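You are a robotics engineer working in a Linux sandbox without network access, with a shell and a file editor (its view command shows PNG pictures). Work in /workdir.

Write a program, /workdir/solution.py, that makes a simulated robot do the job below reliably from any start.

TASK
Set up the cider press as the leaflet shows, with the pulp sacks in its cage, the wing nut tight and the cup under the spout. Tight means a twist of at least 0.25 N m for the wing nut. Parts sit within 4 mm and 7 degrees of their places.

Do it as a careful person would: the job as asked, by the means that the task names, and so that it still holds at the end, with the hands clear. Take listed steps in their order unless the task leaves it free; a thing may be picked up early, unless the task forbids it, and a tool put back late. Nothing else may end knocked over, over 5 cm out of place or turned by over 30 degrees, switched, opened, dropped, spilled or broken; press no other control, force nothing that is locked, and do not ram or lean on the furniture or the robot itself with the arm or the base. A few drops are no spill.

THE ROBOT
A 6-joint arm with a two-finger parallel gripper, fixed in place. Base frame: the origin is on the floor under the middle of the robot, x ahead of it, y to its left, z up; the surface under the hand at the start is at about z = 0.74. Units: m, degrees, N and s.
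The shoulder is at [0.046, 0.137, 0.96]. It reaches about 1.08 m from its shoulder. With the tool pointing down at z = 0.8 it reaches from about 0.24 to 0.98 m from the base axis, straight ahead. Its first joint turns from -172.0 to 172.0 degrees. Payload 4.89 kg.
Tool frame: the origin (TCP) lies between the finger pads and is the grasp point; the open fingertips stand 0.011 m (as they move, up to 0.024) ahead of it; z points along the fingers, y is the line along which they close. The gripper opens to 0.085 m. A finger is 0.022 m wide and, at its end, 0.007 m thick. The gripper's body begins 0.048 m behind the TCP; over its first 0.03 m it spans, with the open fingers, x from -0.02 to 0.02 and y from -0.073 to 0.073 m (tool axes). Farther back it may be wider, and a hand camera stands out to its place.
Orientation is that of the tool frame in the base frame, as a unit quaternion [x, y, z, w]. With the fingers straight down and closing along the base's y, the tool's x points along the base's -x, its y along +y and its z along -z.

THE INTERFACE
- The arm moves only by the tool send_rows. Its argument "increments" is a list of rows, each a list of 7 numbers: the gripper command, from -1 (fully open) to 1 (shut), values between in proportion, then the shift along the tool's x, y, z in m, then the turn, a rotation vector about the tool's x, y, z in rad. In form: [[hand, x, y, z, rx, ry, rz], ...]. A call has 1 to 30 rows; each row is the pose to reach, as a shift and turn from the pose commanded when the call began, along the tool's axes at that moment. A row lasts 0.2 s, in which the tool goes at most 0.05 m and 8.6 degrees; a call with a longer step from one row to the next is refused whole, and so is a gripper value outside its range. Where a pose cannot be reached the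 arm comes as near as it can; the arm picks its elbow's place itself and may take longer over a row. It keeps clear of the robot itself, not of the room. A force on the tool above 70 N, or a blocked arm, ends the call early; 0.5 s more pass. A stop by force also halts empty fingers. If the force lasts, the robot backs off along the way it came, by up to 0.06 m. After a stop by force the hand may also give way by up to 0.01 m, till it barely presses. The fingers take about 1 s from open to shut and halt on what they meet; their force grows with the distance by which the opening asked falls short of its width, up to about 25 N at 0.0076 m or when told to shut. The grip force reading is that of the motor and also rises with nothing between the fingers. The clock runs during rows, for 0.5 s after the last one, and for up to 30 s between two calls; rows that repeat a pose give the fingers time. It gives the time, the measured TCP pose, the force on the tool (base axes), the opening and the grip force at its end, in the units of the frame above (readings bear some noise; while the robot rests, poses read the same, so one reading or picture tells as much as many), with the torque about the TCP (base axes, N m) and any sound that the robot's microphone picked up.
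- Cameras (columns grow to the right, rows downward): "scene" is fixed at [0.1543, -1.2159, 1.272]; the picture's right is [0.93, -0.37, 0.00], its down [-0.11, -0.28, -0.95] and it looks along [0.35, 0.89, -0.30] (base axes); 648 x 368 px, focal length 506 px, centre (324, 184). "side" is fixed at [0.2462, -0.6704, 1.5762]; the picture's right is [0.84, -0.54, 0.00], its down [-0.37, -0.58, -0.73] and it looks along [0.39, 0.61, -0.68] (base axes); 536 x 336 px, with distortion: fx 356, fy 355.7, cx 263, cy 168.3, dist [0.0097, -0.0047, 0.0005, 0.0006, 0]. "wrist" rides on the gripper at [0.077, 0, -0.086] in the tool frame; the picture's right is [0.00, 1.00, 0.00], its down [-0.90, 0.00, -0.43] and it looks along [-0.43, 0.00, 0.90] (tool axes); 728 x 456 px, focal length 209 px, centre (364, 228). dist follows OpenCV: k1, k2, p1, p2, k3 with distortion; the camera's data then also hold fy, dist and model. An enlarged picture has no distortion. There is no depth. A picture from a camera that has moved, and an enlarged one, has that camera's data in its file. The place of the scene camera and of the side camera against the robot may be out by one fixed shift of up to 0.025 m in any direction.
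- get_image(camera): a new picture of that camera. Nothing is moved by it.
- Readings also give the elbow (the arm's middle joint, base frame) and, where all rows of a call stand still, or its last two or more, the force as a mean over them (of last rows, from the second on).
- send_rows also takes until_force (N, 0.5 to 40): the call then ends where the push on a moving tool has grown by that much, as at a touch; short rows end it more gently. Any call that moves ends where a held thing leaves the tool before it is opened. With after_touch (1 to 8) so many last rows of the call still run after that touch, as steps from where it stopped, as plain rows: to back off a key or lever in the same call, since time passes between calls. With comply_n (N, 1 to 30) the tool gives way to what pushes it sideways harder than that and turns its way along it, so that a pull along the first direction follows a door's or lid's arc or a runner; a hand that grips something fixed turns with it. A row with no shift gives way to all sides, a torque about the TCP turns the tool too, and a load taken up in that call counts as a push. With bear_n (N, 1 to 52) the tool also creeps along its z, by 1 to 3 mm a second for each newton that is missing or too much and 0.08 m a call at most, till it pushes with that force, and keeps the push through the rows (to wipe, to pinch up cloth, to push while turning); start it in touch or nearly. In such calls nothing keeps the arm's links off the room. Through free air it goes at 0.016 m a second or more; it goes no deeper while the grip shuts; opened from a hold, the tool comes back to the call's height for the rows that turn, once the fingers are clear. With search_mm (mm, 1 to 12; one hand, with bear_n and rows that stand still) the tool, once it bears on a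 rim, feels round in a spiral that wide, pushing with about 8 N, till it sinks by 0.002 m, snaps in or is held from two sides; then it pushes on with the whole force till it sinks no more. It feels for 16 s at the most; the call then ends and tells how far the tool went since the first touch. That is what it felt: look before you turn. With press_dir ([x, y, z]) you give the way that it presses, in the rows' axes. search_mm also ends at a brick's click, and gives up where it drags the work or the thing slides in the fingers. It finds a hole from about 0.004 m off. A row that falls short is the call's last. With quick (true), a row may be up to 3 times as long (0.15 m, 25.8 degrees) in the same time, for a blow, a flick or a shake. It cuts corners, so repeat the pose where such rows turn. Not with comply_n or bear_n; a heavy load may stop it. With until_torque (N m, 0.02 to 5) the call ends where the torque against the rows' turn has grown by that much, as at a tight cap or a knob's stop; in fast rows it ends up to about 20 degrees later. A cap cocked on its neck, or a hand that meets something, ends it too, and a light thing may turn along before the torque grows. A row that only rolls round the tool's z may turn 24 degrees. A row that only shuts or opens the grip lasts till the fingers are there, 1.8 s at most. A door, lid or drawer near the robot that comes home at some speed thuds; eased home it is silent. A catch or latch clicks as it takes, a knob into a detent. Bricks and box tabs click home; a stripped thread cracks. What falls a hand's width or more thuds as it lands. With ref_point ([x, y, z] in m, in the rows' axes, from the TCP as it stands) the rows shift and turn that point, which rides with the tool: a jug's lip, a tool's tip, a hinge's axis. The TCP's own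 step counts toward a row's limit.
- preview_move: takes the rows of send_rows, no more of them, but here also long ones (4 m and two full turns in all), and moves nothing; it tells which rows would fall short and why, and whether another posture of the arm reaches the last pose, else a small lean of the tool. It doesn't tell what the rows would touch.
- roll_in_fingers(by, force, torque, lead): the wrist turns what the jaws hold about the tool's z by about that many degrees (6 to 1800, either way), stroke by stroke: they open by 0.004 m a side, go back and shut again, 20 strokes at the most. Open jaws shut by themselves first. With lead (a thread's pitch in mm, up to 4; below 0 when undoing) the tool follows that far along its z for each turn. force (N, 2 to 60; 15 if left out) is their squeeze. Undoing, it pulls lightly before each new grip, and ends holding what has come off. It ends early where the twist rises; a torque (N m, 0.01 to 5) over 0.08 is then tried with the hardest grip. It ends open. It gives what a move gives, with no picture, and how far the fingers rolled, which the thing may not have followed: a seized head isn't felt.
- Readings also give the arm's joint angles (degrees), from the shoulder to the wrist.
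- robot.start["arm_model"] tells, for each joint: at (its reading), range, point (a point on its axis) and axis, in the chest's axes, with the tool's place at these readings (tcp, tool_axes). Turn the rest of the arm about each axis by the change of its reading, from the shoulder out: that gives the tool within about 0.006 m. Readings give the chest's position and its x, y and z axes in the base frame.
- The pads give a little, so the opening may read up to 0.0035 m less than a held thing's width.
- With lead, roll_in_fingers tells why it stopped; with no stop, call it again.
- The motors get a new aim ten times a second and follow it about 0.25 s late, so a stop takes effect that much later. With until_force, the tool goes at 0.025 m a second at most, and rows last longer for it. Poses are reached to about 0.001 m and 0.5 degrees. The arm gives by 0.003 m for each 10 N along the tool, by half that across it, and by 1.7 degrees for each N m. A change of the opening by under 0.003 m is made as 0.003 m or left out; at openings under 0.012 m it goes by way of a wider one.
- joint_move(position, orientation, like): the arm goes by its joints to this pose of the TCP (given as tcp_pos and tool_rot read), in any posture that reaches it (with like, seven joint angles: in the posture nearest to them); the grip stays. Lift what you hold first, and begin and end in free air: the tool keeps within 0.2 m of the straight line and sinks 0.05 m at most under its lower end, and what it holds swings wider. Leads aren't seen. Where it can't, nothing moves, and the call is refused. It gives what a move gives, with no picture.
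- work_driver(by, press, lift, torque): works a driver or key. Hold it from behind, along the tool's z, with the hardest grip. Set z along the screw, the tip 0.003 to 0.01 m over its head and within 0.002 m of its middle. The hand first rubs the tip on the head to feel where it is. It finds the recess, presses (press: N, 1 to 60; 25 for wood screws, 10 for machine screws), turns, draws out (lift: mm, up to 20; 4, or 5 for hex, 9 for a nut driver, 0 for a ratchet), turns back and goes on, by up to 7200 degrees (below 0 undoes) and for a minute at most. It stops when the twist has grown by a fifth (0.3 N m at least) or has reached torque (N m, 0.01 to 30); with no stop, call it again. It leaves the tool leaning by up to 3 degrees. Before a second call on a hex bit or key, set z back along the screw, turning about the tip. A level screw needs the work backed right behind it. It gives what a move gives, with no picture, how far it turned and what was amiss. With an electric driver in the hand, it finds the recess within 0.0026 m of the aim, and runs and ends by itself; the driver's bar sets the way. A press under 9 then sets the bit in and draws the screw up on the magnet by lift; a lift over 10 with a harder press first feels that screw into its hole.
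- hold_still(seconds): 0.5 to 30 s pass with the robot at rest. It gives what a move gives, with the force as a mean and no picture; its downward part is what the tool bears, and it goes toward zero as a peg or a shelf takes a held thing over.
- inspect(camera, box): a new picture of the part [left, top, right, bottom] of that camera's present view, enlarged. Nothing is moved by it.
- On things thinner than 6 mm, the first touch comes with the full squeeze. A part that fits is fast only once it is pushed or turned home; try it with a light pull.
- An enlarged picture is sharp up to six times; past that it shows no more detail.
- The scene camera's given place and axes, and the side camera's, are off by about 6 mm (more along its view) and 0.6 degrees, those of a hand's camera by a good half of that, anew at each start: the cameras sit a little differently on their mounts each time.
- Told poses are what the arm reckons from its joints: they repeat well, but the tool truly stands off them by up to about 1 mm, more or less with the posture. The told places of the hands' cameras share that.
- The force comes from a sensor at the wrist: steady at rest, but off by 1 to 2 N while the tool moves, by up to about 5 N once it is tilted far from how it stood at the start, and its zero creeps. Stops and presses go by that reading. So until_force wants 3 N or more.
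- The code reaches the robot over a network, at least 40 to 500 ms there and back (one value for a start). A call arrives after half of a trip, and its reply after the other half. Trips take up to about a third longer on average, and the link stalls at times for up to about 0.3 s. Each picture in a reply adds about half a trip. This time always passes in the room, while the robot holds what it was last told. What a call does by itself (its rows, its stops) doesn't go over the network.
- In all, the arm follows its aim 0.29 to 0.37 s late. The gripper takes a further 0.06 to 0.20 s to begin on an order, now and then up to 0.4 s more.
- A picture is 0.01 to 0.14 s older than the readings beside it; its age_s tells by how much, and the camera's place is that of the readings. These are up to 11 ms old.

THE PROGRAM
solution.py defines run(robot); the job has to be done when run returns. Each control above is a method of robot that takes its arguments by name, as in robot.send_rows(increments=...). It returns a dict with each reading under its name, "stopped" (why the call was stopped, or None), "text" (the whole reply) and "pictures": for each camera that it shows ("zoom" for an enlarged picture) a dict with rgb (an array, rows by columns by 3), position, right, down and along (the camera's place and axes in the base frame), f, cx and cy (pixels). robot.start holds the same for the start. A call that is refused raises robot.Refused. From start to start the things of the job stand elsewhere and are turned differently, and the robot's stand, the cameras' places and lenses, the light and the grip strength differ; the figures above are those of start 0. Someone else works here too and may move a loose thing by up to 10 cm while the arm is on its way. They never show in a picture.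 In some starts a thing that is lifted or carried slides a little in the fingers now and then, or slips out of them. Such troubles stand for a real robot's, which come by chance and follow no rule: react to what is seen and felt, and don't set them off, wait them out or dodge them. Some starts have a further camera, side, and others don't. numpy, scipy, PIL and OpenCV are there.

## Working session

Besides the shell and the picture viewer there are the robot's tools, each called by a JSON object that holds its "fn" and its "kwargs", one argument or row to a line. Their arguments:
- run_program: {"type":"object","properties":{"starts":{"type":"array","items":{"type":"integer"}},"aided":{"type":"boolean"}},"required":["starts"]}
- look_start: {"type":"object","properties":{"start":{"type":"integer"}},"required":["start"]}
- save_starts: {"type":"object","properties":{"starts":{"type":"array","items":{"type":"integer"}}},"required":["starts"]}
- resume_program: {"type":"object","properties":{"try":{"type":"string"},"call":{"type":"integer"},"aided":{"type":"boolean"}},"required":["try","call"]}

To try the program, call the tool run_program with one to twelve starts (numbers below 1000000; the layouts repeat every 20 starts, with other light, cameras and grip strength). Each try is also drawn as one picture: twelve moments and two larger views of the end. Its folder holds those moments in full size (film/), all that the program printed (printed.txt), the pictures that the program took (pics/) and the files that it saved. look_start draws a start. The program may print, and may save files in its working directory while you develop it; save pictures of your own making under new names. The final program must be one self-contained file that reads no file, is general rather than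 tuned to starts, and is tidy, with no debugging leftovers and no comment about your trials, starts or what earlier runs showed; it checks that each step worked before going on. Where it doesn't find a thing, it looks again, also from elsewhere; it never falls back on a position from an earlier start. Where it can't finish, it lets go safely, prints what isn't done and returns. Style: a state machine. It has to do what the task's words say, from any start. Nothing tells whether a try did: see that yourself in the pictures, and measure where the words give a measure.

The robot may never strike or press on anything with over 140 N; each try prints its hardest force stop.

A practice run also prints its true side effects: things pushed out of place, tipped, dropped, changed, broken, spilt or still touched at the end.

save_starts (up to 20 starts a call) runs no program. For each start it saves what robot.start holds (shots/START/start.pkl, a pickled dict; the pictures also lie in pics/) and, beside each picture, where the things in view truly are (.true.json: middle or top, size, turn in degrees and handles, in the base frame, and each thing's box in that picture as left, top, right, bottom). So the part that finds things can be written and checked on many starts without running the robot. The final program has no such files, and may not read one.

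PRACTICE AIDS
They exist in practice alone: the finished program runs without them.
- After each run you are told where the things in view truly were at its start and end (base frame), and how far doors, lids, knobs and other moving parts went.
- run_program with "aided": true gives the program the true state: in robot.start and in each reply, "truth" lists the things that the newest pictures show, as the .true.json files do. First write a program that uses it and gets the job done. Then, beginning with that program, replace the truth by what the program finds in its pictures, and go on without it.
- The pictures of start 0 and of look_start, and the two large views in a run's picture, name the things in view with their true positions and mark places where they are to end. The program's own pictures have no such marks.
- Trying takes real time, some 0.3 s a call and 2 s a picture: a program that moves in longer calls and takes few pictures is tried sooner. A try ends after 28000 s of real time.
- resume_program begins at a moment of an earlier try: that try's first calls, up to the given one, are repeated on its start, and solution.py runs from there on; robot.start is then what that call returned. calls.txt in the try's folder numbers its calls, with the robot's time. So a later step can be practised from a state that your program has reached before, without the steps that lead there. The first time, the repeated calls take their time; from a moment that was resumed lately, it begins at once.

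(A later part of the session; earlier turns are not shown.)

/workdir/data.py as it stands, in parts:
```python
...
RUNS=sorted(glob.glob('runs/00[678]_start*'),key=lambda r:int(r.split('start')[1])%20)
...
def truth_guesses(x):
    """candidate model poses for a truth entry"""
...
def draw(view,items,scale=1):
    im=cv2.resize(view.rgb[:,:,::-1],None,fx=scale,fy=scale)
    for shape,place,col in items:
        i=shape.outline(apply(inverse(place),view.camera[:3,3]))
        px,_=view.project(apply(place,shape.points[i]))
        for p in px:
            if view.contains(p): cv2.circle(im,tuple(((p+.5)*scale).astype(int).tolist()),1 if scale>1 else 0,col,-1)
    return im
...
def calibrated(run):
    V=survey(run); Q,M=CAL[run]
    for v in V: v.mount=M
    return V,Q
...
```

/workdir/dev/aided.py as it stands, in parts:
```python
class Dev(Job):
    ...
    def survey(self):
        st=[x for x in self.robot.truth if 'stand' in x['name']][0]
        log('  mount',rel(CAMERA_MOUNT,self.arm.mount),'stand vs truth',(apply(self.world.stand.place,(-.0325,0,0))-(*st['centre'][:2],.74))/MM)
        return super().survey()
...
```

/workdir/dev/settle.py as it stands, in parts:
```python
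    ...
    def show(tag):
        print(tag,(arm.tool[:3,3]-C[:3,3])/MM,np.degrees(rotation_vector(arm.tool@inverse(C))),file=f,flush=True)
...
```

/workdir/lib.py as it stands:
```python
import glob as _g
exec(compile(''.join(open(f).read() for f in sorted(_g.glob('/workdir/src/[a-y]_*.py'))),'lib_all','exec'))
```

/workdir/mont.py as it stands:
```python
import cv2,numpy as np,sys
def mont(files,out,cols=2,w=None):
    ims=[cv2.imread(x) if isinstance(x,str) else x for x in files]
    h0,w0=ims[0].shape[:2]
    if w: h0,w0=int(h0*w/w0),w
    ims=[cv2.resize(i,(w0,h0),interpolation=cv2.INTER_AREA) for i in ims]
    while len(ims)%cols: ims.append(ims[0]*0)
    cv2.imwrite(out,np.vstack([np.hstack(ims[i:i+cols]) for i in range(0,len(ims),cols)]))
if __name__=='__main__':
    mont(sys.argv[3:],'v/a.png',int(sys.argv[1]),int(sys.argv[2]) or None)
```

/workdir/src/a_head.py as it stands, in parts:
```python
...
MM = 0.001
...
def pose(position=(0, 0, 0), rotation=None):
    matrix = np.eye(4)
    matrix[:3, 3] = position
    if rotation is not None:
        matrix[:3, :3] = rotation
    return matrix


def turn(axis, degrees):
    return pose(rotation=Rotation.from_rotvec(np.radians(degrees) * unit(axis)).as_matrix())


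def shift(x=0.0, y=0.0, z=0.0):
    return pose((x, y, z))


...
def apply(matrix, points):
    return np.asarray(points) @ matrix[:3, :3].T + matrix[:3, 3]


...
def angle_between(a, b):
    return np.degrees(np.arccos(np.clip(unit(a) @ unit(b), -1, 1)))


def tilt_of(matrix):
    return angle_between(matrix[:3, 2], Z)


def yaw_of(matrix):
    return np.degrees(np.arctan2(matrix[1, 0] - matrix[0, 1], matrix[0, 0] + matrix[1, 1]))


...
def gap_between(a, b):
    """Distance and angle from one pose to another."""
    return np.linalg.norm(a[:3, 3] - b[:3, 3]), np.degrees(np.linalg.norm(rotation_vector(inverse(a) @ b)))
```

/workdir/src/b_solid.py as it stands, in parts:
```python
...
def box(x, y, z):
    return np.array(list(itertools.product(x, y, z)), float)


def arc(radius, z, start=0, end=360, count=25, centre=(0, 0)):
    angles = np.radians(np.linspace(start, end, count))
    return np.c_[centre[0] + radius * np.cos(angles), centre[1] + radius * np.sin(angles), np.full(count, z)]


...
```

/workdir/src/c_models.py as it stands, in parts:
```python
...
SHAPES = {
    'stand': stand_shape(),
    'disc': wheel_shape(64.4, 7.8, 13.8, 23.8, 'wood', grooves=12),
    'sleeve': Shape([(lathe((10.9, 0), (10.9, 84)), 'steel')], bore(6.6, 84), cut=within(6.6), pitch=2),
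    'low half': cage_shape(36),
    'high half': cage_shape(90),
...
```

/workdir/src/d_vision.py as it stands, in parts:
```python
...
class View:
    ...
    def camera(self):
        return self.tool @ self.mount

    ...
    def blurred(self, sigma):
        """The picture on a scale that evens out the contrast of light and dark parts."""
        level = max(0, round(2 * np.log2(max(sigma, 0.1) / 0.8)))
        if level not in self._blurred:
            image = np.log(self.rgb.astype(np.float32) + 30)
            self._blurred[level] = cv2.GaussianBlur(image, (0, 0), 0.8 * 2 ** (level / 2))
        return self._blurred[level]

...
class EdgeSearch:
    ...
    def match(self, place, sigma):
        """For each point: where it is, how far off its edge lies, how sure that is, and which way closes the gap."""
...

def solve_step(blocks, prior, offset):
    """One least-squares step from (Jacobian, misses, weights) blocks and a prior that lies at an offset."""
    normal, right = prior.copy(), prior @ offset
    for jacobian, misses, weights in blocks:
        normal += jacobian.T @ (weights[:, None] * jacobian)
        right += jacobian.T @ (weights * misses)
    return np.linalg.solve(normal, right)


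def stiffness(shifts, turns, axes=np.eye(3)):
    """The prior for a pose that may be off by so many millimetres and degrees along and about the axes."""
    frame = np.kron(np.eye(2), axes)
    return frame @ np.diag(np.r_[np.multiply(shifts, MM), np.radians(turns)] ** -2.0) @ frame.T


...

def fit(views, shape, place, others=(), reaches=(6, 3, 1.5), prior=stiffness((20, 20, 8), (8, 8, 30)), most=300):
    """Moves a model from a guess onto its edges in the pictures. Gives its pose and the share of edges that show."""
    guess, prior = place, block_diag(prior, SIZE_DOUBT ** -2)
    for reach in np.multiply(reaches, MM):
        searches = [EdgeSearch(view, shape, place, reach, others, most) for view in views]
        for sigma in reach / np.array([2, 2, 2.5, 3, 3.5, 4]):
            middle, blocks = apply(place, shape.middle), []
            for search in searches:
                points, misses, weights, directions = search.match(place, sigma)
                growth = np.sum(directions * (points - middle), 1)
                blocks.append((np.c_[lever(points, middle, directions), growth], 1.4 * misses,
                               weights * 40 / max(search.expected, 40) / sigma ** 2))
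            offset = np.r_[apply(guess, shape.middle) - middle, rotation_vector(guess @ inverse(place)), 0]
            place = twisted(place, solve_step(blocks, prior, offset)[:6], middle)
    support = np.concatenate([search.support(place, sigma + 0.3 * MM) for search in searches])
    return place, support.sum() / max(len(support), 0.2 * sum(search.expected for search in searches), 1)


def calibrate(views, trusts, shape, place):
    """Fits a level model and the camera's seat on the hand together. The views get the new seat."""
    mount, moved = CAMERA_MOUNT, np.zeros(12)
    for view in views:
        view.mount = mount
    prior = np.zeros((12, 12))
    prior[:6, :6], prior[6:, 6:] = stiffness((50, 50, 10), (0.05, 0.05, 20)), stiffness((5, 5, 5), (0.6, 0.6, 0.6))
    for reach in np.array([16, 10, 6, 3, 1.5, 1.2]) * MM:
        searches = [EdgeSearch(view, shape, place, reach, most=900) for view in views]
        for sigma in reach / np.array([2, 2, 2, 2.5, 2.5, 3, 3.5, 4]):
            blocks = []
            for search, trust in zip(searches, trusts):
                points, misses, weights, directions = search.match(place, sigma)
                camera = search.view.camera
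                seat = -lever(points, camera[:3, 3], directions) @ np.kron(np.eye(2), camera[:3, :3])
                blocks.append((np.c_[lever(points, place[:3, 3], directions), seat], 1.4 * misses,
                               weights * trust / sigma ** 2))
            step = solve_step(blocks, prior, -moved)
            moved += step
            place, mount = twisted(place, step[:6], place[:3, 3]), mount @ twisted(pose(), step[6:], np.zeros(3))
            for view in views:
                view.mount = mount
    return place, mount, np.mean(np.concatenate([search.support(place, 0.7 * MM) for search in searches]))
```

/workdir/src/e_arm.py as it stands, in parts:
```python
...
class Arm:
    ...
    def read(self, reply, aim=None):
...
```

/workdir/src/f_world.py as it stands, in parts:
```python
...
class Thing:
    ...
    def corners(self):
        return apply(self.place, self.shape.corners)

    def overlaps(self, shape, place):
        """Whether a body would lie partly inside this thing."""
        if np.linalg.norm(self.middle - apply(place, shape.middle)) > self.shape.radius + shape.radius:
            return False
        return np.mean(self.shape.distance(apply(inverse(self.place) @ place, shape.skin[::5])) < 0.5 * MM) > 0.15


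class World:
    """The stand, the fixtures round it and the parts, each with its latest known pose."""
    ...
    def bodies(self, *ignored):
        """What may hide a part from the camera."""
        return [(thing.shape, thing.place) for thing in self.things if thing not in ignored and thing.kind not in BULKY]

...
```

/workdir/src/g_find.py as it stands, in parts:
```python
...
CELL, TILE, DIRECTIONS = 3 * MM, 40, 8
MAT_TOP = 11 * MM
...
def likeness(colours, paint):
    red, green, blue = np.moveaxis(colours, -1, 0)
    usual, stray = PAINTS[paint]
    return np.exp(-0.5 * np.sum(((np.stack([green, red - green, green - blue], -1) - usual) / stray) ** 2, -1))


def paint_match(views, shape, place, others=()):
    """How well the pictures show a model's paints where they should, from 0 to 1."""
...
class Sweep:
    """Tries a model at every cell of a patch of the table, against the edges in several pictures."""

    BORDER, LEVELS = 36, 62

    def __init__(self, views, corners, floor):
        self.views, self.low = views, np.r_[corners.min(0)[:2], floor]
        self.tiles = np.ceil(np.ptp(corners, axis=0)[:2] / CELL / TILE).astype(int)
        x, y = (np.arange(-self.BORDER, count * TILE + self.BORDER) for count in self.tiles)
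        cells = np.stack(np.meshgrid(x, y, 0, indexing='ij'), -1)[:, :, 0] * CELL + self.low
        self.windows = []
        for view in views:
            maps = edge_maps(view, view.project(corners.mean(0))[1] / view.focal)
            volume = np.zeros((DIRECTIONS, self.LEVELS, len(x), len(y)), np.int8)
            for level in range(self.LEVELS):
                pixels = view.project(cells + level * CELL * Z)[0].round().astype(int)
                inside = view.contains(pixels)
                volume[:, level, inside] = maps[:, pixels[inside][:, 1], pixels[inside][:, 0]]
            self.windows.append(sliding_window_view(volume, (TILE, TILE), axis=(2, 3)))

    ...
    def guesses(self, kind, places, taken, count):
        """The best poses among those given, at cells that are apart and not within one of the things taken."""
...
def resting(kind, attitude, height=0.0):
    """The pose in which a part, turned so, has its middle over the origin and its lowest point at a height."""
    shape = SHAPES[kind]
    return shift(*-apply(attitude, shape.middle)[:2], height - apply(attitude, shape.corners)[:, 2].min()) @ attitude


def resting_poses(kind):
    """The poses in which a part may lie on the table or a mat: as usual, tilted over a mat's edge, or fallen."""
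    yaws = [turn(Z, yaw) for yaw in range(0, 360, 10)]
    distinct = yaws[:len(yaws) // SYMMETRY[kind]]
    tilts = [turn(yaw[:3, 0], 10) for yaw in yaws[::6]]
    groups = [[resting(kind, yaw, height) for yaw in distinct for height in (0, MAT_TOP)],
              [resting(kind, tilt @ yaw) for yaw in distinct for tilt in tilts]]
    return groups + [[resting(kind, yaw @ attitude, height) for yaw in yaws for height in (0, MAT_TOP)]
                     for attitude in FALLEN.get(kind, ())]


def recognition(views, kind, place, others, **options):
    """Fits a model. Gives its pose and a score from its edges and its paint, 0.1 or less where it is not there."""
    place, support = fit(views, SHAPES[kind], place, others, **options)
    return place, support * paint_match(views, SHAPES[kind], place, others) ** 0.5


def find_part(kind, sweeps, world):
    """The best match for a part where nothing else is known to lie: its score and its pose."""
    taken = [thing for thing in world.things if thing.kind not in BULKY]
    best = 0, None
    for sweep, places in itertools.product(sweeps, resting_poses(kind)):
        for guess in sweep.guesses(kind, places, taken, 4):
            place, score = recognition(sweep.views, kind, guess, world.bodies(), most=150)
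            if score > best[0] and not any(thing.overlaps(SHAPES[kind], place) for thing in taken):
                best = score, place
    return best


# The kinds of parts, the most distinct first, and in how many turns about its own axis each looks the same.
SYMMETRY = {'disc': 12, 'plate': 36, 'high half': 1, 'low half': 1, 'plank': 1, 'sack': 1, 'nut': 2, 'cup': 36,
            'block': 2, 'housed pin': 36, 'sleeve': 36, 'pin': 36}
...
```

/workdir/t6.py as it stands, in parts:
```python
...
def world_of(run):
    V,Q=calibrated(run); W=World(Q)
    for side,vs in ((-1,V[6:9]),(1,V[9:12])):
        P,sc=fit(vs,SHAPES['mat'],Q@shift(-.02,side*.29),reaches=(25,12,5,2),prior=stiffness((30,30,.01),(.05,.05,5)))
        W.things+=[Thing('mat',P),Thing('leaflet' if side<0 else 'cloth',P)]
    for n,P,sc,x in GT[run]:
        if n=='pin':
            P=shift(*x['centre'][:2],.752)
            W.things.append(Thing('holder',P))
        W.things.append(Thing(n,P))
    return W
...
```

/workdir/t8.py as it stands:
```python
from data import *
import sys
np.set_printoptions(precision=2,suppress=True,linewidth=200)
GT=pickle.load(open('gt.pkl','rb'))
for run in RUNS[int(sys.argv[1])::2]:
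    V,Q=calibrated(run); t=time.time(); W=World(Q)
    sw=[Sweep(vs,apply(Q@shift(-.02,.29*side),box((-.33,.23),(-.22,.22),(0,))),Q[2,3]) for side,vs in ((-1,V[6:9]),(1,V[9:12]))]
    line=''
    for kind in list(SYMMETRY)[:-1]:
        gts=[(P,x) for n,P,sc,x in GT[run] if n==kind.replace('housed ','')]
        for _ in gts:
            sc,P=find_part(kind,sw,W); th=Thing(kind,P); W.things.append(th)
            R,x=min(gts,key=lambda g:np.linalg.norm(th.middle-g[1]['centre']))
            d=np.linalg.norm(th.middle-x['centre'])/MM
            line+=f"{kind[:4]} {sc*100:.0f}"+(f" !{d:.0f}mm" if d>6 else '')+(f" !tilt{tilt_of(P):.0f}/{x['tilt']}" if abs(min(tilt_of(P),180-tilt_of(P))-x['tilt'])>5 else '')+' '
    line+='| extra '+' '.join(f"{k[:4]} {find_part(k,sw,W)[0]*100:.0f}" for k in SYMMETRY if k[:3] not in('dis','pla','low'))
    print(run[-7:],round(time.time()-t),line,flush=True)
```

View /workdir/v/a.png

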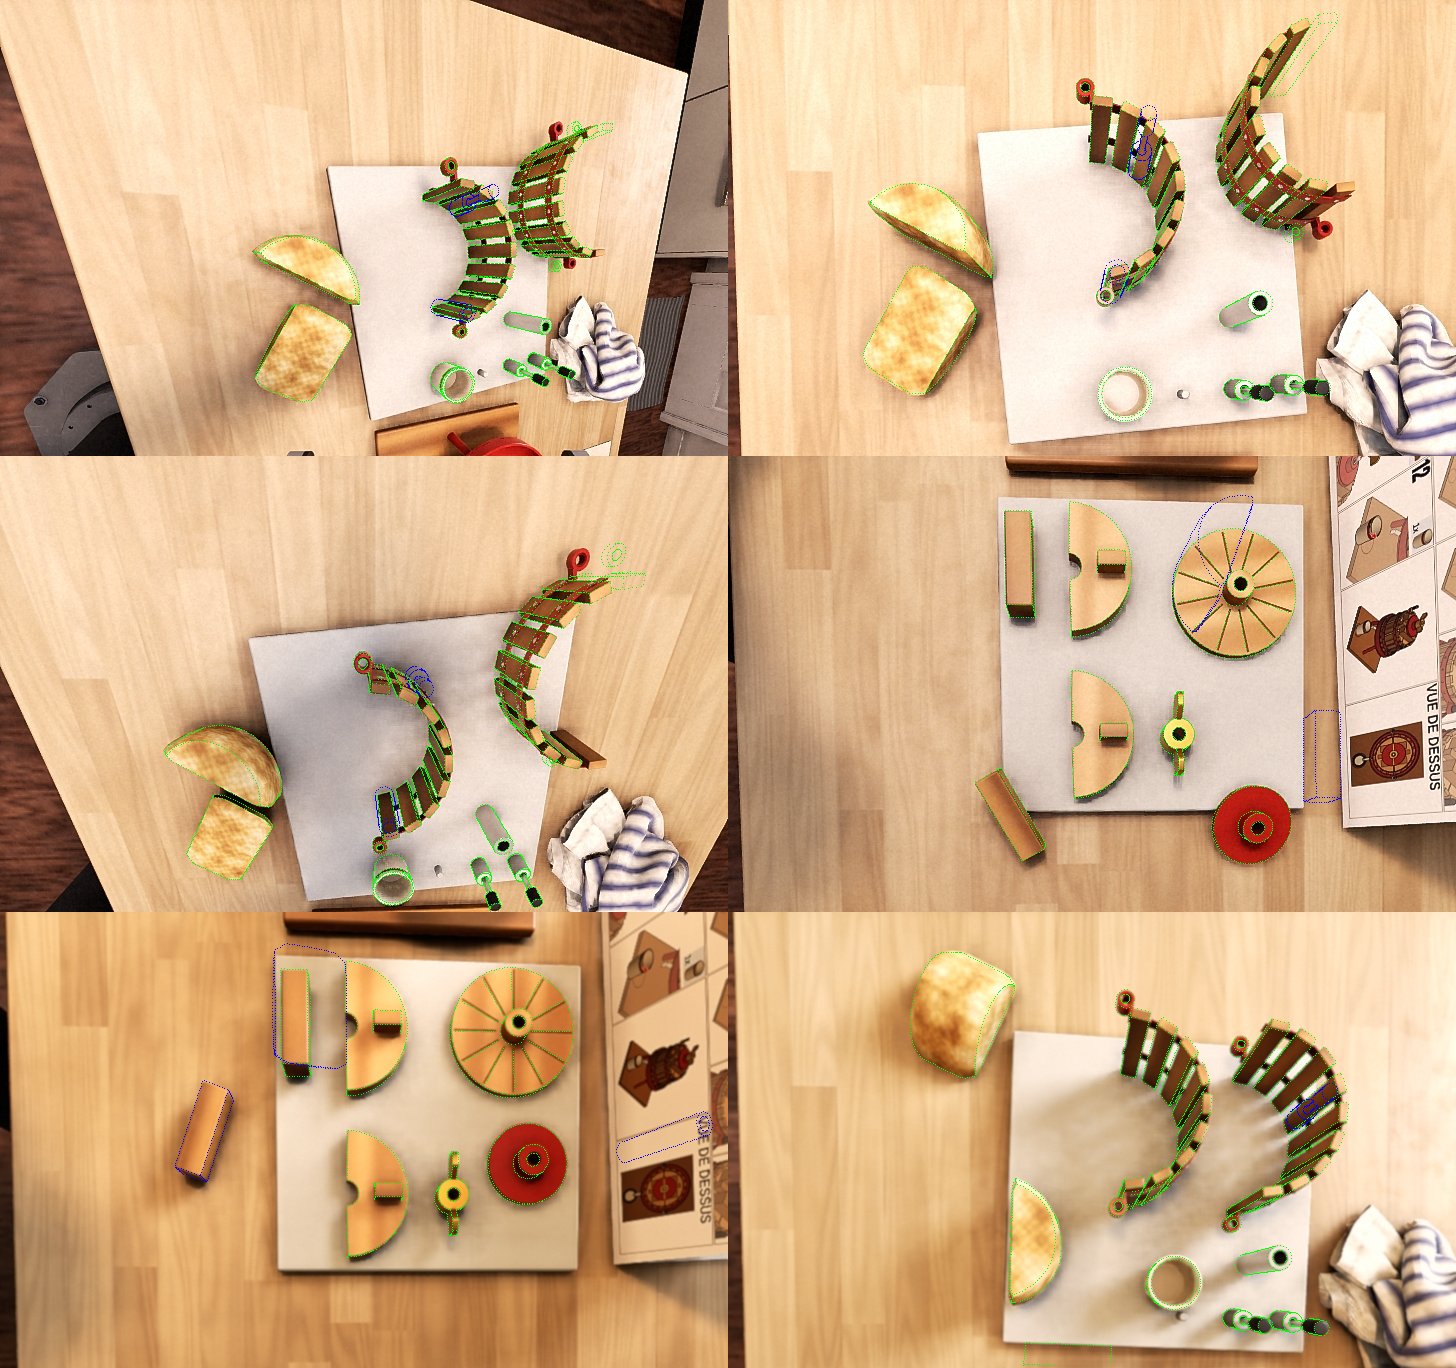

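```bash
cd /workdir && python3 - <<'EOF'
s=open('src/d_vision.py').read()
s=s.replace("prior=stiffness((20, 20, 8), (8, 8, 30)), most=300):","prior=stiffness((20, 20, 8), (8, 8, 30)), most=300,\n        in_sight=0.2):")
s=s.replace('''    """Moves a model from a guess onto its edges in the pictures. Gives its pose and the share of edges that show."""''','''    """Moves a model from a guess onto its edges in the pictures. Gives its pose and the share of edges that show.

    Where less than a share in_sight of its outline is unhidden, the rest of that share counts as missing.
    """''')
s=s.replace("max(len(support), 0.2 * sum(","max(len(support), in_sight * sum(")
open('src/d_vision.py','w').write(s)
s=open('src/g_find.py').read()
a=s.index('def recognition'); b=s.index('# The kinds of parts')
s=s[:a]+'''class Backdrop:
    """Stands in for a known body, and rules out what is seen in front of it as well as behind."""

    def __init__(self, shape):
        self.shape, self.middle, self.radius = shape, shape.middle, shape.radius

    def hides(self, points, eye, grow):
        return self.shape.hides(eye + 3 * (points - eye), eye, grow + 2 * MM)


def recognition(views, kind, place, others, **options):
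    """Fits a model. Gives its pose and a score from its edges and its paint."""
    place, support = fit(views, SHAPES[kind], place, others, **options)
    return place, support * paint_match(views, SHAPES[kind], place, others) ** 0.5


def best_match(kind, sweeps, world):
    """The best match for a part where nothing else is known to lie: its score and its pose."""
    shape, taken = SHAPES[kind], [thing for thing in world.things if thing.kind not in ('table', 'mat', 'cloth')]
    others = [(Backdrop(body), place) for body, place in world.bodies()]

    def tried(sweep, guess):
        place, score = recognition(sweep.views, kind, guess, others, most=150, in_sight=0.6)
        height = apply(place, shape.corners)[:, 2].min() - sweep.low[2]
        plausible = (-6 * MM < height < MAT_TOP + 6 * MM and angle_between(place[2, :3], guess[2, :3]) < 22
                     and not any(thing.overlaps(shape, place) for thing in taken))
        return score * plausible, place, sweep

    matches = [tried(sweep, guess) for sweep, places in itertools.product(sweeps, resting_poses(kind))
               for guess in sweep.guesses(kind, places, taken, 4)]
    if matches and 'half' in kind:
        _, place, sweep = max(matches, key=lambda match: match[0])
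        matches += [tried(sweep, place @ turn(Z, slats * 20)) for slats in (-2, -1, 1, 2)]
    return max(matches, key=lambda match: match[0], default=(0, None))[:2]


def spot_stand(view, table):
    """The stand's rough pose from its red basin and its board, or None."""
    red = (likeness(view.blurred(1.5), 'red') > 0.2).astype(np.uint8)
    count, _, stats, centres = cv2.connectedComponentsWithStats(cv2.morphologyEx(red, cv2.MORPH_OPEN, np.ones((5, 5))))
    if count < 2:
        return None
    pixel = centres[1 + np.argmax(stats[1:, cv2.CC_STAT_AREA])]
    eye, ray = view.camera[:3, 3], view.camera[:3, :3] @ np.r_[(pixel - view.centre) / view.focal, 1]
    basin = eye + ray * (table + 0.1 - eye[2]) / ray[2]
    place, support = max((fit([view], SHAPES['stand'], shift(*basin[:2], table) @ turn(Z, yaw), reaches=(16, 8, 4),
                              prior=stiffness((20, 20, 0.1), (0.05, 0.05, 10))) for yaw in range(0, 360, 10)),
                         key=lambda match: match[1])
    return place if support > 0.15 else None


'''+s[b:]
open('src/g_find.py','w').write(s)
s=open('t8.py').read().replace('find_part','best_match')
s=s.replace("    line=''\n","""    line=''
    for side,vs in ((-1,V[6:9]),(1,V[9:12])):
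        P,sc=fit(vs,SHAPES['mat'],Q@shift(-.02,side*.29),reaches=(25,12,5,2),prior=stiffness((30,30,.01),(.05,.05,5)))
        W.things+=[Thing('mat',P),Thing('leaflet' if side<0 else 'cloth',P)]
    S=spot_stand(survey(run)[0],.74); line+='st %.0f/%.0f '%(gap_between(S,Q)[0]/MM,gap_between(S,Q)[1])
""")
open('t8.py','w').write(s)
EOF
export OMP_NUM_THREADS=1 OPENBLAS_NUM_THREADS=1; (timeout 575 python3 -u t8.py 0 > /tmp/o0 2>&1 & timeout 575 python3 -u t8.py 1 > /tmp/o1 2>&1; wait); cat /tmp/o0 /tmp/o1
```

```text
_start0 56 st 1/0 disc 61 plat 50 high 44 low  41 plan 49 plan 48 sack 37 sack 32 nut 41 cup 40 bloc 58 bloc 48 hous 39 hous 38 slee 53 | extra high 3 sack 20 nut 7 cup 13 bloc 32 hous 7 slee 19 pin 10
start22 55 st 0/1 disc 43 plat 58 high 38 low  33 plan 44 plan 38 sack 39 sack 35 nut 39 cup 40 bloc 49 bloc 42 hous 32 hous 31 slee 44 | extra high 1 sack 6 nut 3 cup 11 bloc 22 hous 5 slee 7 pin 16
Traceback (most recent call last):
  File "/workdir/t8.py", line 12, in <module>
    S=spot_stand(survey(run)[0],.74); line+='st %.0f/%.0f '%(gap_between(S,Q)[0]/MM,gap_between(S,Q)[1])
                                                             ~~~~~~~~~~~^^^^^
  File "lib_all", line 87, in gap_between
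TypeError: 'NoneType' object is not subscriptable
Traceback (most recent call last):
  File "/workdir/t8.py", line 12, in <module>
    S=spot_stand(survey(run)[0],.74); line+='st %.0f/%.0f '%(gap_between(S,Q)[0]/MM,gap_between(S,Q)[1])
                                                             ~~~~~~~~~~~^^^^^
  File "lib_all", line 87, in gap_between
TypeError: 'NoneType' object is not subscriptable
```

```bash
cd /workdir && cat > t10.py <<'EOF'
from data import *
from mont import mont
ims=[]
for run in RUNS[1:5]:
    v=survey(run)[0]; red=likeness(v.blurred(1.5),'red')
    im=v.rgb[:,:,::-1].copy(); im[red>.2]=(0,255,0); ims.append(im)
mont(ims,'v/a.png',2)
EOF
timeout 500 python3 t10.py
```

```text
(no output)
```

View /workdir/v/a.png

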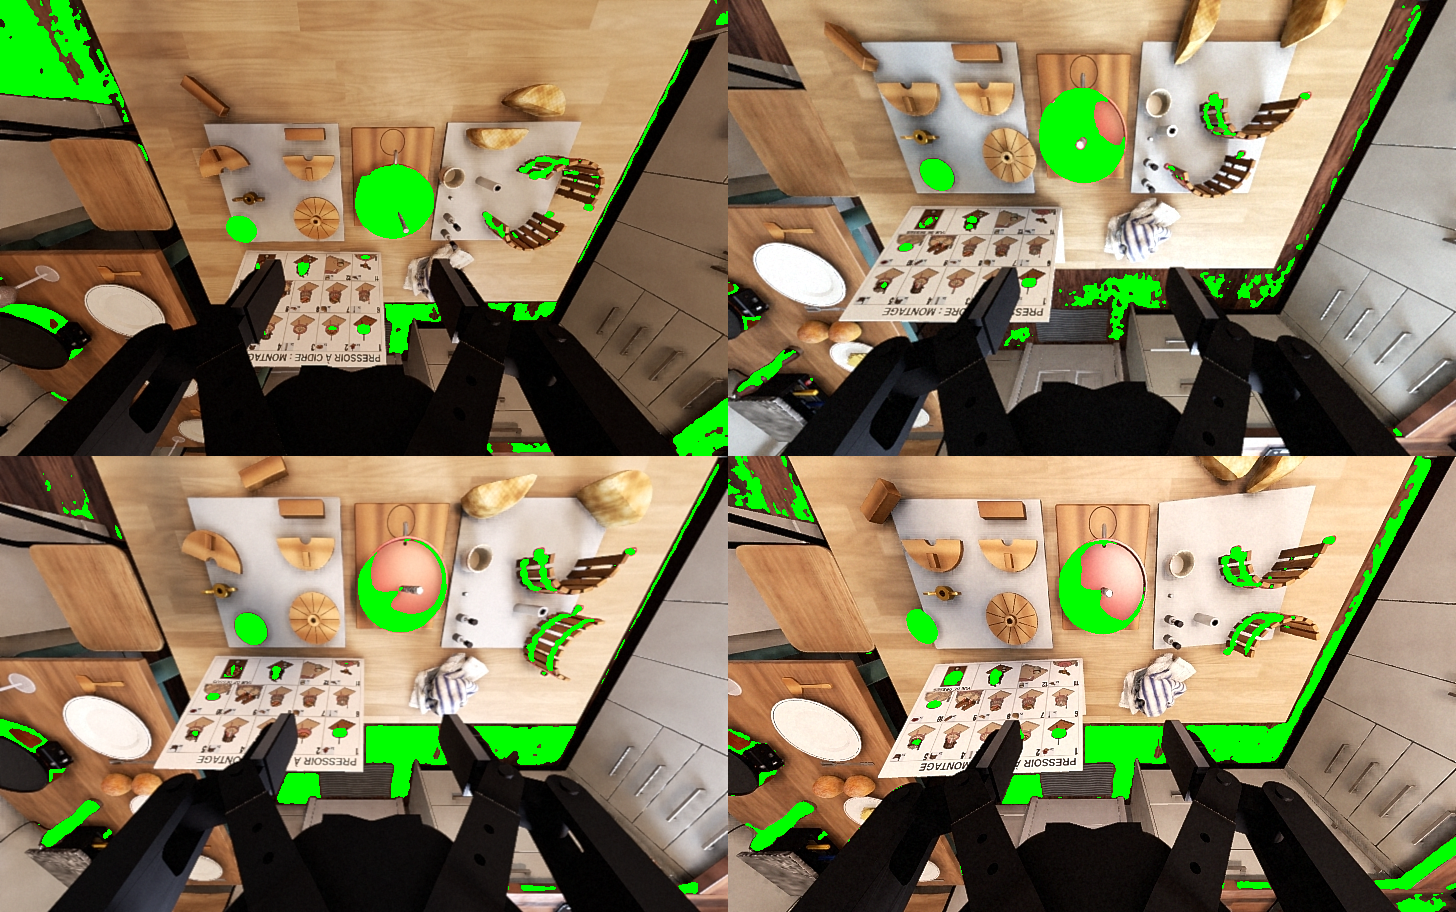

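```bash
cd /workdir && python3 - <<'EOF'
s=open('src/g_find.py').read()
a=s.index('def spot_stand'); b=s.index('# The kinds of parts')
s=s[:a]+'''def spot_stand(views, corners, table):
    """The stand's rough pose on a patch of the table, or None."""
    sweep = Sweep(views, corners, table, radius=0.17, height=0.25)
    guesses = sweep.guesses('stand', [resting('stand', turn(Z, yaw)) for yaw in range(0, 360, 5)], [], 4)
    place, support = max((fit(views, SHAPES['stand'], guess, reaches=(12, 6, 3),
                              prior=stiffness((20, 20, 0.1), (0.05, 0.05, 10))) for guess in guesses),
                         key=lambda match: match[1])
    return place if support > 0.2 else None


'''+s[b:]
s=s.replace('''    BORDER, LEVELS = 36, 62

    def __init__(self, views, corners, floor):
        self.views, self.low = views, np.r_[corners.min(0)[:2], floor]
''','''    def __init__(self, views, corners, floor, radius=0.115, height=0.205):
        self.views, self.low = views, np.r_[corners.min(0)[:2], floor]
        self.border, levels = round(radius / CELL), round(height / CELL) + 1
''').replace('self.BORDER','self.border').replace('self.LEVELS','levels')
open('src/g_find.py','w').write(s)
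s=open('t8.py').read().replace("spot_stand(survey(run)[0],.74)","spot_stand(survey(run)[:1],box((.4,1),(-.4,.5),(.74,)),.74)")
open('t8.py','w').write(s)
EOF
export OMP_NUM_THREADS=1 OPENBLAS_NUM_THREADS=1; (timeout 575 python3 -u t8.py 0 > /tmp/o0 2>&1 & timeout 575 python3 -u t8.py 1 > /tmp/o1 2>&1; wait); cat /tmp/o0 /tmp/o1
```

```text
_start0 51 st 1/0 disc 61 plat 50 high 44 low  41 plan 49 plan 48 sack 37 sack 32 nut 41 cup 40 bloc 58 bloc 48 hous 39 hous 38 slee 53 | extra high 3 sack 20 nut 7 cup 13 bloc 32 hous 7 slee 19 pin 10
start22 49 st 1/1 disc 43 plat 58 high 38 low  33 plan 44 plan 38 sack 39 sack 35 nut 39 cup 40 bloc 49 bloc 42 hous 32 hous 31 slee 44 | extra high 1 sack 6 nut 3 cup 11 bloc 22 hous 5 slee 7 pin 16
_start5 50 st 4/0 disc 63 plat 60 high 50 low  14 !tilt11/0 plan 47 plan 43 sack 44 sack 36 nut 46 cup 33 bloc 55 bloc 41 hous 49 hous 49 slee 60 | extra high 1 sack 7 nut 4 cup 13 bloc 23 hous 4 slee 17 pin 8
_start7 47 st 7/1 disc 53 plat 44 high 35 low  38 plan 46 plan 45 sack 29 sack 28 nut 32 cup 37 bloc 65 bloc 42 hous 36 hous 35 slee 38 | extra high 3 sack 23 nut 5 cup 12 bloc 31 hous 5 slee 10 pin 6
_start9 46 st 6/0 disc 39 plat 36 high 26 low  24 plan 40 plan 34 sack 36 sack 22 nut 26 cup 30 bloc 40 bloc 39 !117mm hous 28 hous 26 slee 34 | extra high 2 sack 18 nut 7 cup 12 bloc 36 hous 8 slee 5 pin 9
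start31 46 st 2/0 disc 54 plat 56 high 49 low  48 plan 51 plan 50 sack 46 sack 44 nut 44 cup 40 bloc 51 bloc 42 hous 45 hous 41 slee 53 | extra high 3 sack 14 nut 6 cup 12 bloc 38 hous 7 slee 11 pin 13
start33 43 st 1/0 disc 53 plat 45 high 41 low  43 plan 41 plan 39 sack 37 sack 30 nut 38 cup 35 bloc 57 bloc 53 hous 43 hous 42 slee 53 | extra high 3 sack 9 nut 5 cup 11 bloc 27 hous 4 slee 19 pin 4
start15 44 st 4/1 disc 59 plat 58 high 47 low  46 plan 52 plan 50 sack 43 sack 40 nut 42 cup 42 bloc 60 bloc 55 hous 45 hous 37 slee 55 | extra high 3 sack 19 nut 5 cup 12 bloc 28 hous 9 slee 15 pin 7
start37 46 st 4/0 disc 47 plat 52 high 41 low  38 plan 45 plan 40 sack 36 sack 30 nut 37 cup 39 bloc 55 bloc 41 hous 36 hous 34 slee 43 | extra high 1 sack 17 nut 9 cup 12 bloc 34 hous 8 slee 26 pin 13
start39 42 st 9/1 disc 59 plat 52 high 37 low  31 plan 52 plan 50 sack 38 sack 37 nut 38 cup 38 bloc 62 bloc 54 hous 37 hous 35 slee 48 | extra high 0 sack 20 nut 5 cup 14 bloc 27 hous 7 slee 12 pin 10
_start1 51 st 7/1 disc 60 plat 51 high 41 low  41 plan 59 plan 53 sack 41 sack 34 nut 41 cup 42 bloc 59 bloc 40 hous 42 hous 40 slee 53 | extra high 2 sack 16 nut 5 cup 12 bloc 34 hous 9 slee 18 pin 10
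start23 50 st 3/0 disc 50 plat 55 high 39 low  31 plan 48 plan 35 sack 32 sack 28 nut 36 cup 31 bloc 54 bloc 47 hous 34 hous 33 slee 48 | extra high 2 sack 22 nut 3 cup 10 bloc 22 hous 5 slee 12 pin 7
start26 47 st 5/1 disc 57 plat 41 high 36 low  40 plan 49 plan 46 sack 30 sack 29 nut 36 cup 33 bloc 60 bloc 52 hous 40 hous 38 slee 43 | extra high 2 sack 18 nut 4 cup 11 bloc 22 hous 7 slee 9 pin 7
start28 45 st 7/0 disc 47 plat 57 high 46 low  40 plan 52 plan 48 sack 37 sack 35 nut 41 cup 35 bloc 58 bloc 44 hous 38 hous 37 slee 48 | extra high 2 sack 20 nut 6 cup 13 bloc 36 hous 10 slee 30 pin 11
start30 46 st 4/0 disc 51 plat 43 high 34 low  37 plan 41 plan 37 sack 31 sack 25 nut 29 cup 40 bloc 54 bloc 52 hous 36 hous 33 slee 48 | extra high 2 sack 22 nut 4 cup 9 bloc 27 hous 7 slee 17 pin 4
start32 46 st 3/0 disc 40 plat 38 high 29 low  28 plan 33 plan 24 sack 30 sack 27 nut 27 cup 25 bloc 49 bloc 48 hous 30 hous 25 slee 37 | extra high 1 sack 21 nut 3 cup 9 bloc 22 hous 3 slee 16 pin 5
start34 41 st 3/0 disc 57 plat 45 high 36 low  28 plan 51 plan 50 sack 34 sack 33 nut 34 cup 31 bloc 65 bloc 51 hous 37 hous 33 slee 48 | extra high 3 sack 20 nut 5 cup 12 bloc 26 hous 9 slee 5 pin 5
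start36 42 st 1/2 disc 63 plat 61 high 49 low  51 plan 55 plan 50 sack 49 sack 43 nut 46 cup 44 bloc 57 bloc 47 hous 45 hous 44 slee 57 | extra high 4 sack 20 nut 7 cup 15 bloc 30 hous 4 slee 19 pin 8
start38 45 st 3/1 disc 51 plat 43 high 34 low  36 plan 48 plan 45 sack 34 sack 33 nut 34 cup 36 bloc 50 bloc 44 hous 37 hous 33 slee 41 | extra high 3 sack 18 nut 6 cup 14 bloc 27 hous 6 slee 10 pin 6
```

```bash
cd /workdir && python3 - <<'EOF'
s=open('src/d_vision.py').read()
a=s.index("    support = np.concatenate([search.support(place, sigma + 0.3 * MM)"); b=s.index("def calibrate")
s=s[:a]+'''    counts = [len(search.points) for search in searches]
    shares = [search.evenness(place, sigma + 0.3 * MM) for search in searches]
    return place, np.dot(counts, shares) / max(sum(counts), in_sight * sum(search.expected for search in searches), 1)


'''+s[b:]
s=s.replace('''

def solve_step''','''
    def evenness(self, place, sigma):
        """The share of the edges that show, marked down where those of one direction are missing."""
        support = self.support(place, sigma)
        weights = (self.normals @ arc(1, 0, 0, 157.5, 8)[:, :2].T) ** 4
        return np.sqrt(support.sum() / max(len(support), 1) * np.min(support @ weights / (weights.sum(0) + 1e-9)))


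def solve_step''')
open('src/d_vision.py','w').write(s)
EOF
cat > t10.py <<'EOF'
from data import *
np.set_printoptions(precision=2,suppress=True,linewidth=200)
GT=pickle.load(open('gt.pkl','rb'))
run=[r for r in RUNS if r.endswith('start5')][0]
V,Q=calibrated(run); W=World(Q); vs=V[9:12]
n,R,sc,x=[g for g in GT[run] if g[0]=='low half'][0]; print(x,R,sc)
sw=Sweep(vs,apply(Q@shift(-.02,.29),box((-.33,.23),(-.22,.22),(0,))),Q[2,3])
for places in resting_poses('low half'):
  for g in sw.guesses('low half',places,[],4):
    P,s=recognition(vs,'low half',g,[],most=150); m=SHAPES[n].middle
    print((apply(g,m)-x['centre'])/MM,round(yaw_of(g)-x['yaw']-90),round(tilt_of(g)),'->',(apply(P,m)-x['centre'])/MM,round(yaw_of(P)-x['yaw']-90),round(tilt_of(P)),round(s,2))
g=truth_guesses(x)[1][0]
for re in ((6,3,1.5),(3,1.5)):
  P,s=recognition(vs,'low half',g,[],reaches=re);print((apply(P,m)-x['centre'])/MM,round(yaw_of(P)-x['yaw']-90),round(tilt_of(P)),round(s,2))
from mont import mont
mont([draw(v,[(SHAPES[n],g,(0,255,0))],2)[:600,800:] for v in vs[1:]],'v/a.png')
EOF
timeout 500 python3 t10.py
```

```text
{'name': 'low eyed cage half', 'centre': [0.725, 0.499, 0.802], 'size': [0.19, 0.084, 0.1], 'yaw': 107.0, 'tilt': 0, 'foot_top_z': [0.752, 0.852], 'box': [84, 203, 146, 281]} [[-0.96  0.29 -0.    0.76]
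 [-0.29 -0.96 -0.    0.51]
 [-0.   -0.    1.    0.75]
 [ 0.    0.    0.    1.  ]] 0.5444181925770658
[ 5.27 -6.75 -1.17] -337 0 -> [ 5.16 -8.06 -0.43] -340 0 0.13
[-138.73  -60.75   -1.17] -187 0 -> [-138.83  -59.02    0.32] -192 0 0.17
[-3.73 14.25 -1.17] -17 0 -> [-1.48 13.5   0.08] -20 0 0.13
[-138.73  -72.75   -1.17] -207 0 -> [-139.76  -70.5     0.12] -212 0 0.17
[-3.73 -0.75 -3.78] -357 10 -> [-1.    1.4  -2.95] -358 10 0.13
[-3.73 23.25  0.03] -37 10 -> [ 0.95 24.66 -0.03] -40 0 0.08
[14.27 -9.75 -3.01] -347 10 -> [ 5.16 -8.09  0.06] -340 0 0.13
[-144.73  -66.75   -0.1 ] -197 10 -> [-146.39  -64.05    2.21] -198 11 0.06
[-0.13  2.13  0.03] -360 0 0.39
[-0.13  2.13  0.01] -360 0 0.39
```

View /workdir/v/a.png

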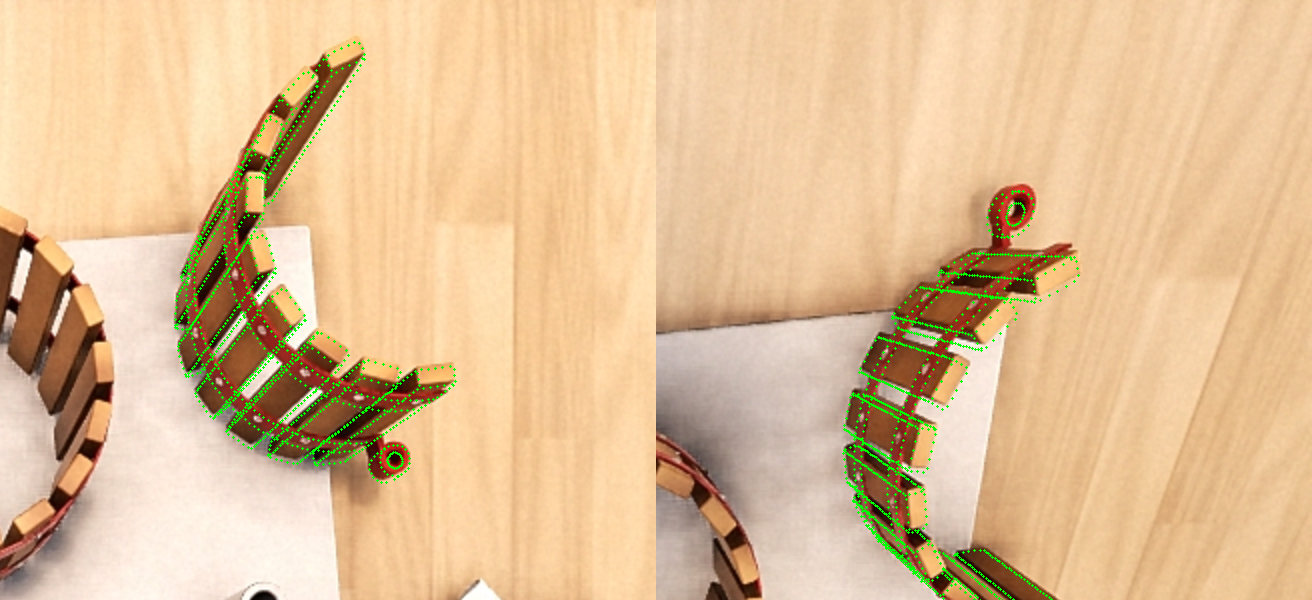

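```bash
cd /workdir && python3 - <<'EOF'
s=open('src/g_find.py').read()
s=s.replace('''    if matches and 'half' in kind:
        _, place, sweep = max(matches, key=lambda match: match[0])
        matches += [tried(sweep, place @ turn(Z, slats * 20)) for slats in (-2, -1, 1, 2)]
''','''    if 'half' in kind:
        matches += [tried(sweep, place @ turn(Z, slats * 20)) for slats in (-2, -1, 1, 2)
                    for _, place, sweep in sorted(matches, key=lambda match: -match[0])[:3]]
''')
s=s.replace('''    yaws = [turn(Z, yaw) for yaw in range(0, 360, 10)]
    distinct = yaws[:len(yaws) // SYMMETRY[kind]]
    tilts = [turn(yaw[:3, 0], 10) for yaw in yaws[::6]]
''','''    yaws = [turn(Z, yaw) for yaw in range(0, 360, 5)]
    distinct = yaws[:len(yaws) // SYMMETRY[kind]]
    tilts = [turn(yaw[:3, 0], 10) for yaw in yaws[::12]]
''').replace("for yaw in distinct for tilt in tilts","for yaw in distinct[::2] for tilt in tilts").replace("height) for yaw in yaws for height","height) for yaw in yaws[::2] for height").replace("36,","72,").replace("36}","72}")
open('src/g_find.py','w').write(s)
EOF
export OMP_NUM_THREADS=1 OPENBLAS_NUM_THREADS=1; (timeout 1000 python3 -u t8.py 0 > /tmp/o0 2>&1 & timeout 1000 python3 -u t8.py 1 > /tmp/o1 2>&1; wait); cut -c1-7,11- /tmp/o0 /tmp/o1 | sed 's/ st [0-9]*\/[0-9]*//'
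```

```text
_start0 disc 59 plat 48 high 41 low  41 plan 45 plan 44 sack 29 sack 24 nut 39 cup 37 bloc 46 bloc 41 hous 35 hous 34 slee 47 | extra high 2 sack 15 nut 2 cup 10 bloc 11 hous 4 slee 6 pin 4
start22 disc 42 plat 56 high 36 low  31 plan 40 plan 36 sack 31 sack 27 nut 36 cup 38 bloc 43 bloc 37 hous 30 hous 28 slee 41 | extra high 1 sack 5 nut 1 cup 7 bloc 7 hous 3 slee 4 pin 3
_start5 disc 59 plat 58 high 49 low  39 plan 42 plan 41 sack 38 sack 24 nut 43 cup 29 bloc 49 bloc 37 hous 46 hous 47 slee 58 | extra high 1 sack 3 nut 3 cup 8 bloc 6 hous 3 slee 8 pin 2
_start7 disc 50 plat 42 high 32 low  36 plan 42 plan 41 sack 23 sack 20 nut 29 cup 34 bloc 56 bloc 41 hous 32 hous 32 slee 36 | extra high 2 sack 11 nut 2 cup 9 bloc 17 hous 3 slee 3 pin 3
_start9 disc 36 plat 34 high 25 low  23 plan 38 plan 30 sack 24 sack 19 nut 23 cup 26 bloc 29 bloc 20 hous 26 hous 24 slee 28 | extra high 2 sack 7 nut 4 cup 9 bloc 8 hous 5 slee 3 pin 2
start31 disc 52 plat 53 high 47 low  47 plan 48 plan 45 sack 40 sack 29 nut 41 cup 37 bloc 40 bloc 39 hous 41 hous 36 slee 48 | extra high 2 sack 5 nut 5 cup 9 bloc 7 hous 6 slee 8 pin 3
start33 disc 52 plat 43 high 40 low  41 plan 37 plan 36 sack 27 sack 23 nut 36 cup 31 bloc 50 bloc 46 hous 40 hous 40 slee 52 | extra high 3 sack 3 nut 3 cup 9 bloc 8 hous 2 slee 10 pin 3
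start15 disc 57 plat 56 high 44 low  44 plan 49 plan 47 sack 37 sack 31 nut 39 cup 39 bloc 54 bloc 48 hous 42 hous 35 slee 52 | extra high 2 sack 6 nut 1 cup 9 bloc 11 hous 3 slee 12 pin 1
start37 disc 46 plat 50 high 39 low  37 plan 41 plan 38 sack 30 sack 17 nut 34 cup 37 bloc 49 bloc 39 hous 34 hous 30 slee 41 | extra high 2 sack 11 nut 3 cup 9 bloc 18 hous 3 slee 8 pin 2
start39 disc 57 plat 50 high 35 low  30 plan 47 plan 46 sack 31 sack 27 nut 35 cup 36 bloc 46 bloc 42 hous 35 hous 33 slee 45 | extra high 0 sack 11 nut 3 cup 10 bloc 16 hous 4 slee 3 pin 3
_start1 disc 57 plat 49 high 40 low  39 plan 54 plan 50 sack 30 sack 29 nut 38 cup 39 bloc 48 bloc 34 hous 39 hous 39 slee 48 | extra high 1 sack 8 nut 2 cup 9 bloc 7 hous 7 slee 8 pin 6
start23 disc 47 plat 54 high 37 low  29 plan 44 plan 33 sack 24 sack 24 nut 34 cup 28 bloc 49 bloc 40 hous 32 hous 31 slee 45 | extra high 2 sack 3 nut 2 cup 8 bloc 5 hous 2 slee 7 pin 5
start26 disc 54 plat 39 high 34 low  39 plan 46 plan 40 sack 25 sack 21 nut 33 cup 30 bloc 48 bloc 47 hous 38 hous 35 slee 41 | extra high 0 sack 10 nut 1 cup 9 bloc 9 hous 6 slee 5 pin 4
start28 disc 43 plat 56 high 44 low  39 plan 47 plan 46 sack 27 sack 25 nut 39 cup 31 bloc 50 bloc 41 hous 36 hous 35 slee 42 | extra high 1 sack 16 nut 4 cup 10 bloc 12 hous 4 slee 3 pin 2
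start30 disc 48 plat 42 high 32 low  36 plan 35 plan 32 sack 21 sack 20 nut 28 cup 36 bloc 47 bloc 37 hous 34 hous 30 slee 42 | extra high 1 sack 13 nut 2 cup 7 bloc 18 hous 6 slee 4 pin 2
start32 disc 37 plat 35 high 28 low  25 plan 27 plan 21 sack 25 sack 21 nut 25 cup 21 bloc 41 bloc 35 hous 28 hous 24 slee 32 | extra high 1 sack 9 nut 1 cup 7 bloc 8 hous 2 slee 6 pin 1
start34 disc 54 plat 44 high 34 low  26 plan 49 plan 47 sack 25 sack 24 nut 31 cup 27 bloc 55 bloc 41 hous 32 hous 28 slee 41 | extra high 1 sack 13 nut 2 cup 8 bloc 15 hous 6 slee 4 pin 4
start36 disc 59 plat 57 high 48 low  50 plan 51 plan 46 sack 39 sack 28 nut 42 cup 39 bloc 49 bloc 42 hous 42 hous 42 slee 54 | extra high 3 sack 10 nut 4 cup 12 bloc 18 hous 3 slee 10 pin 3
start38 disc 49 plat 42 high 33 low  34 plan 45 plan 40 sack 28 sack 23 nut 31 cup 32 bloc 40 bloc 39 hous 34 hous 30 slee 35 | extra high 3 sack 9 nut 4 cup 11 bloc 13 hous 4 slee 3 pin 4
```

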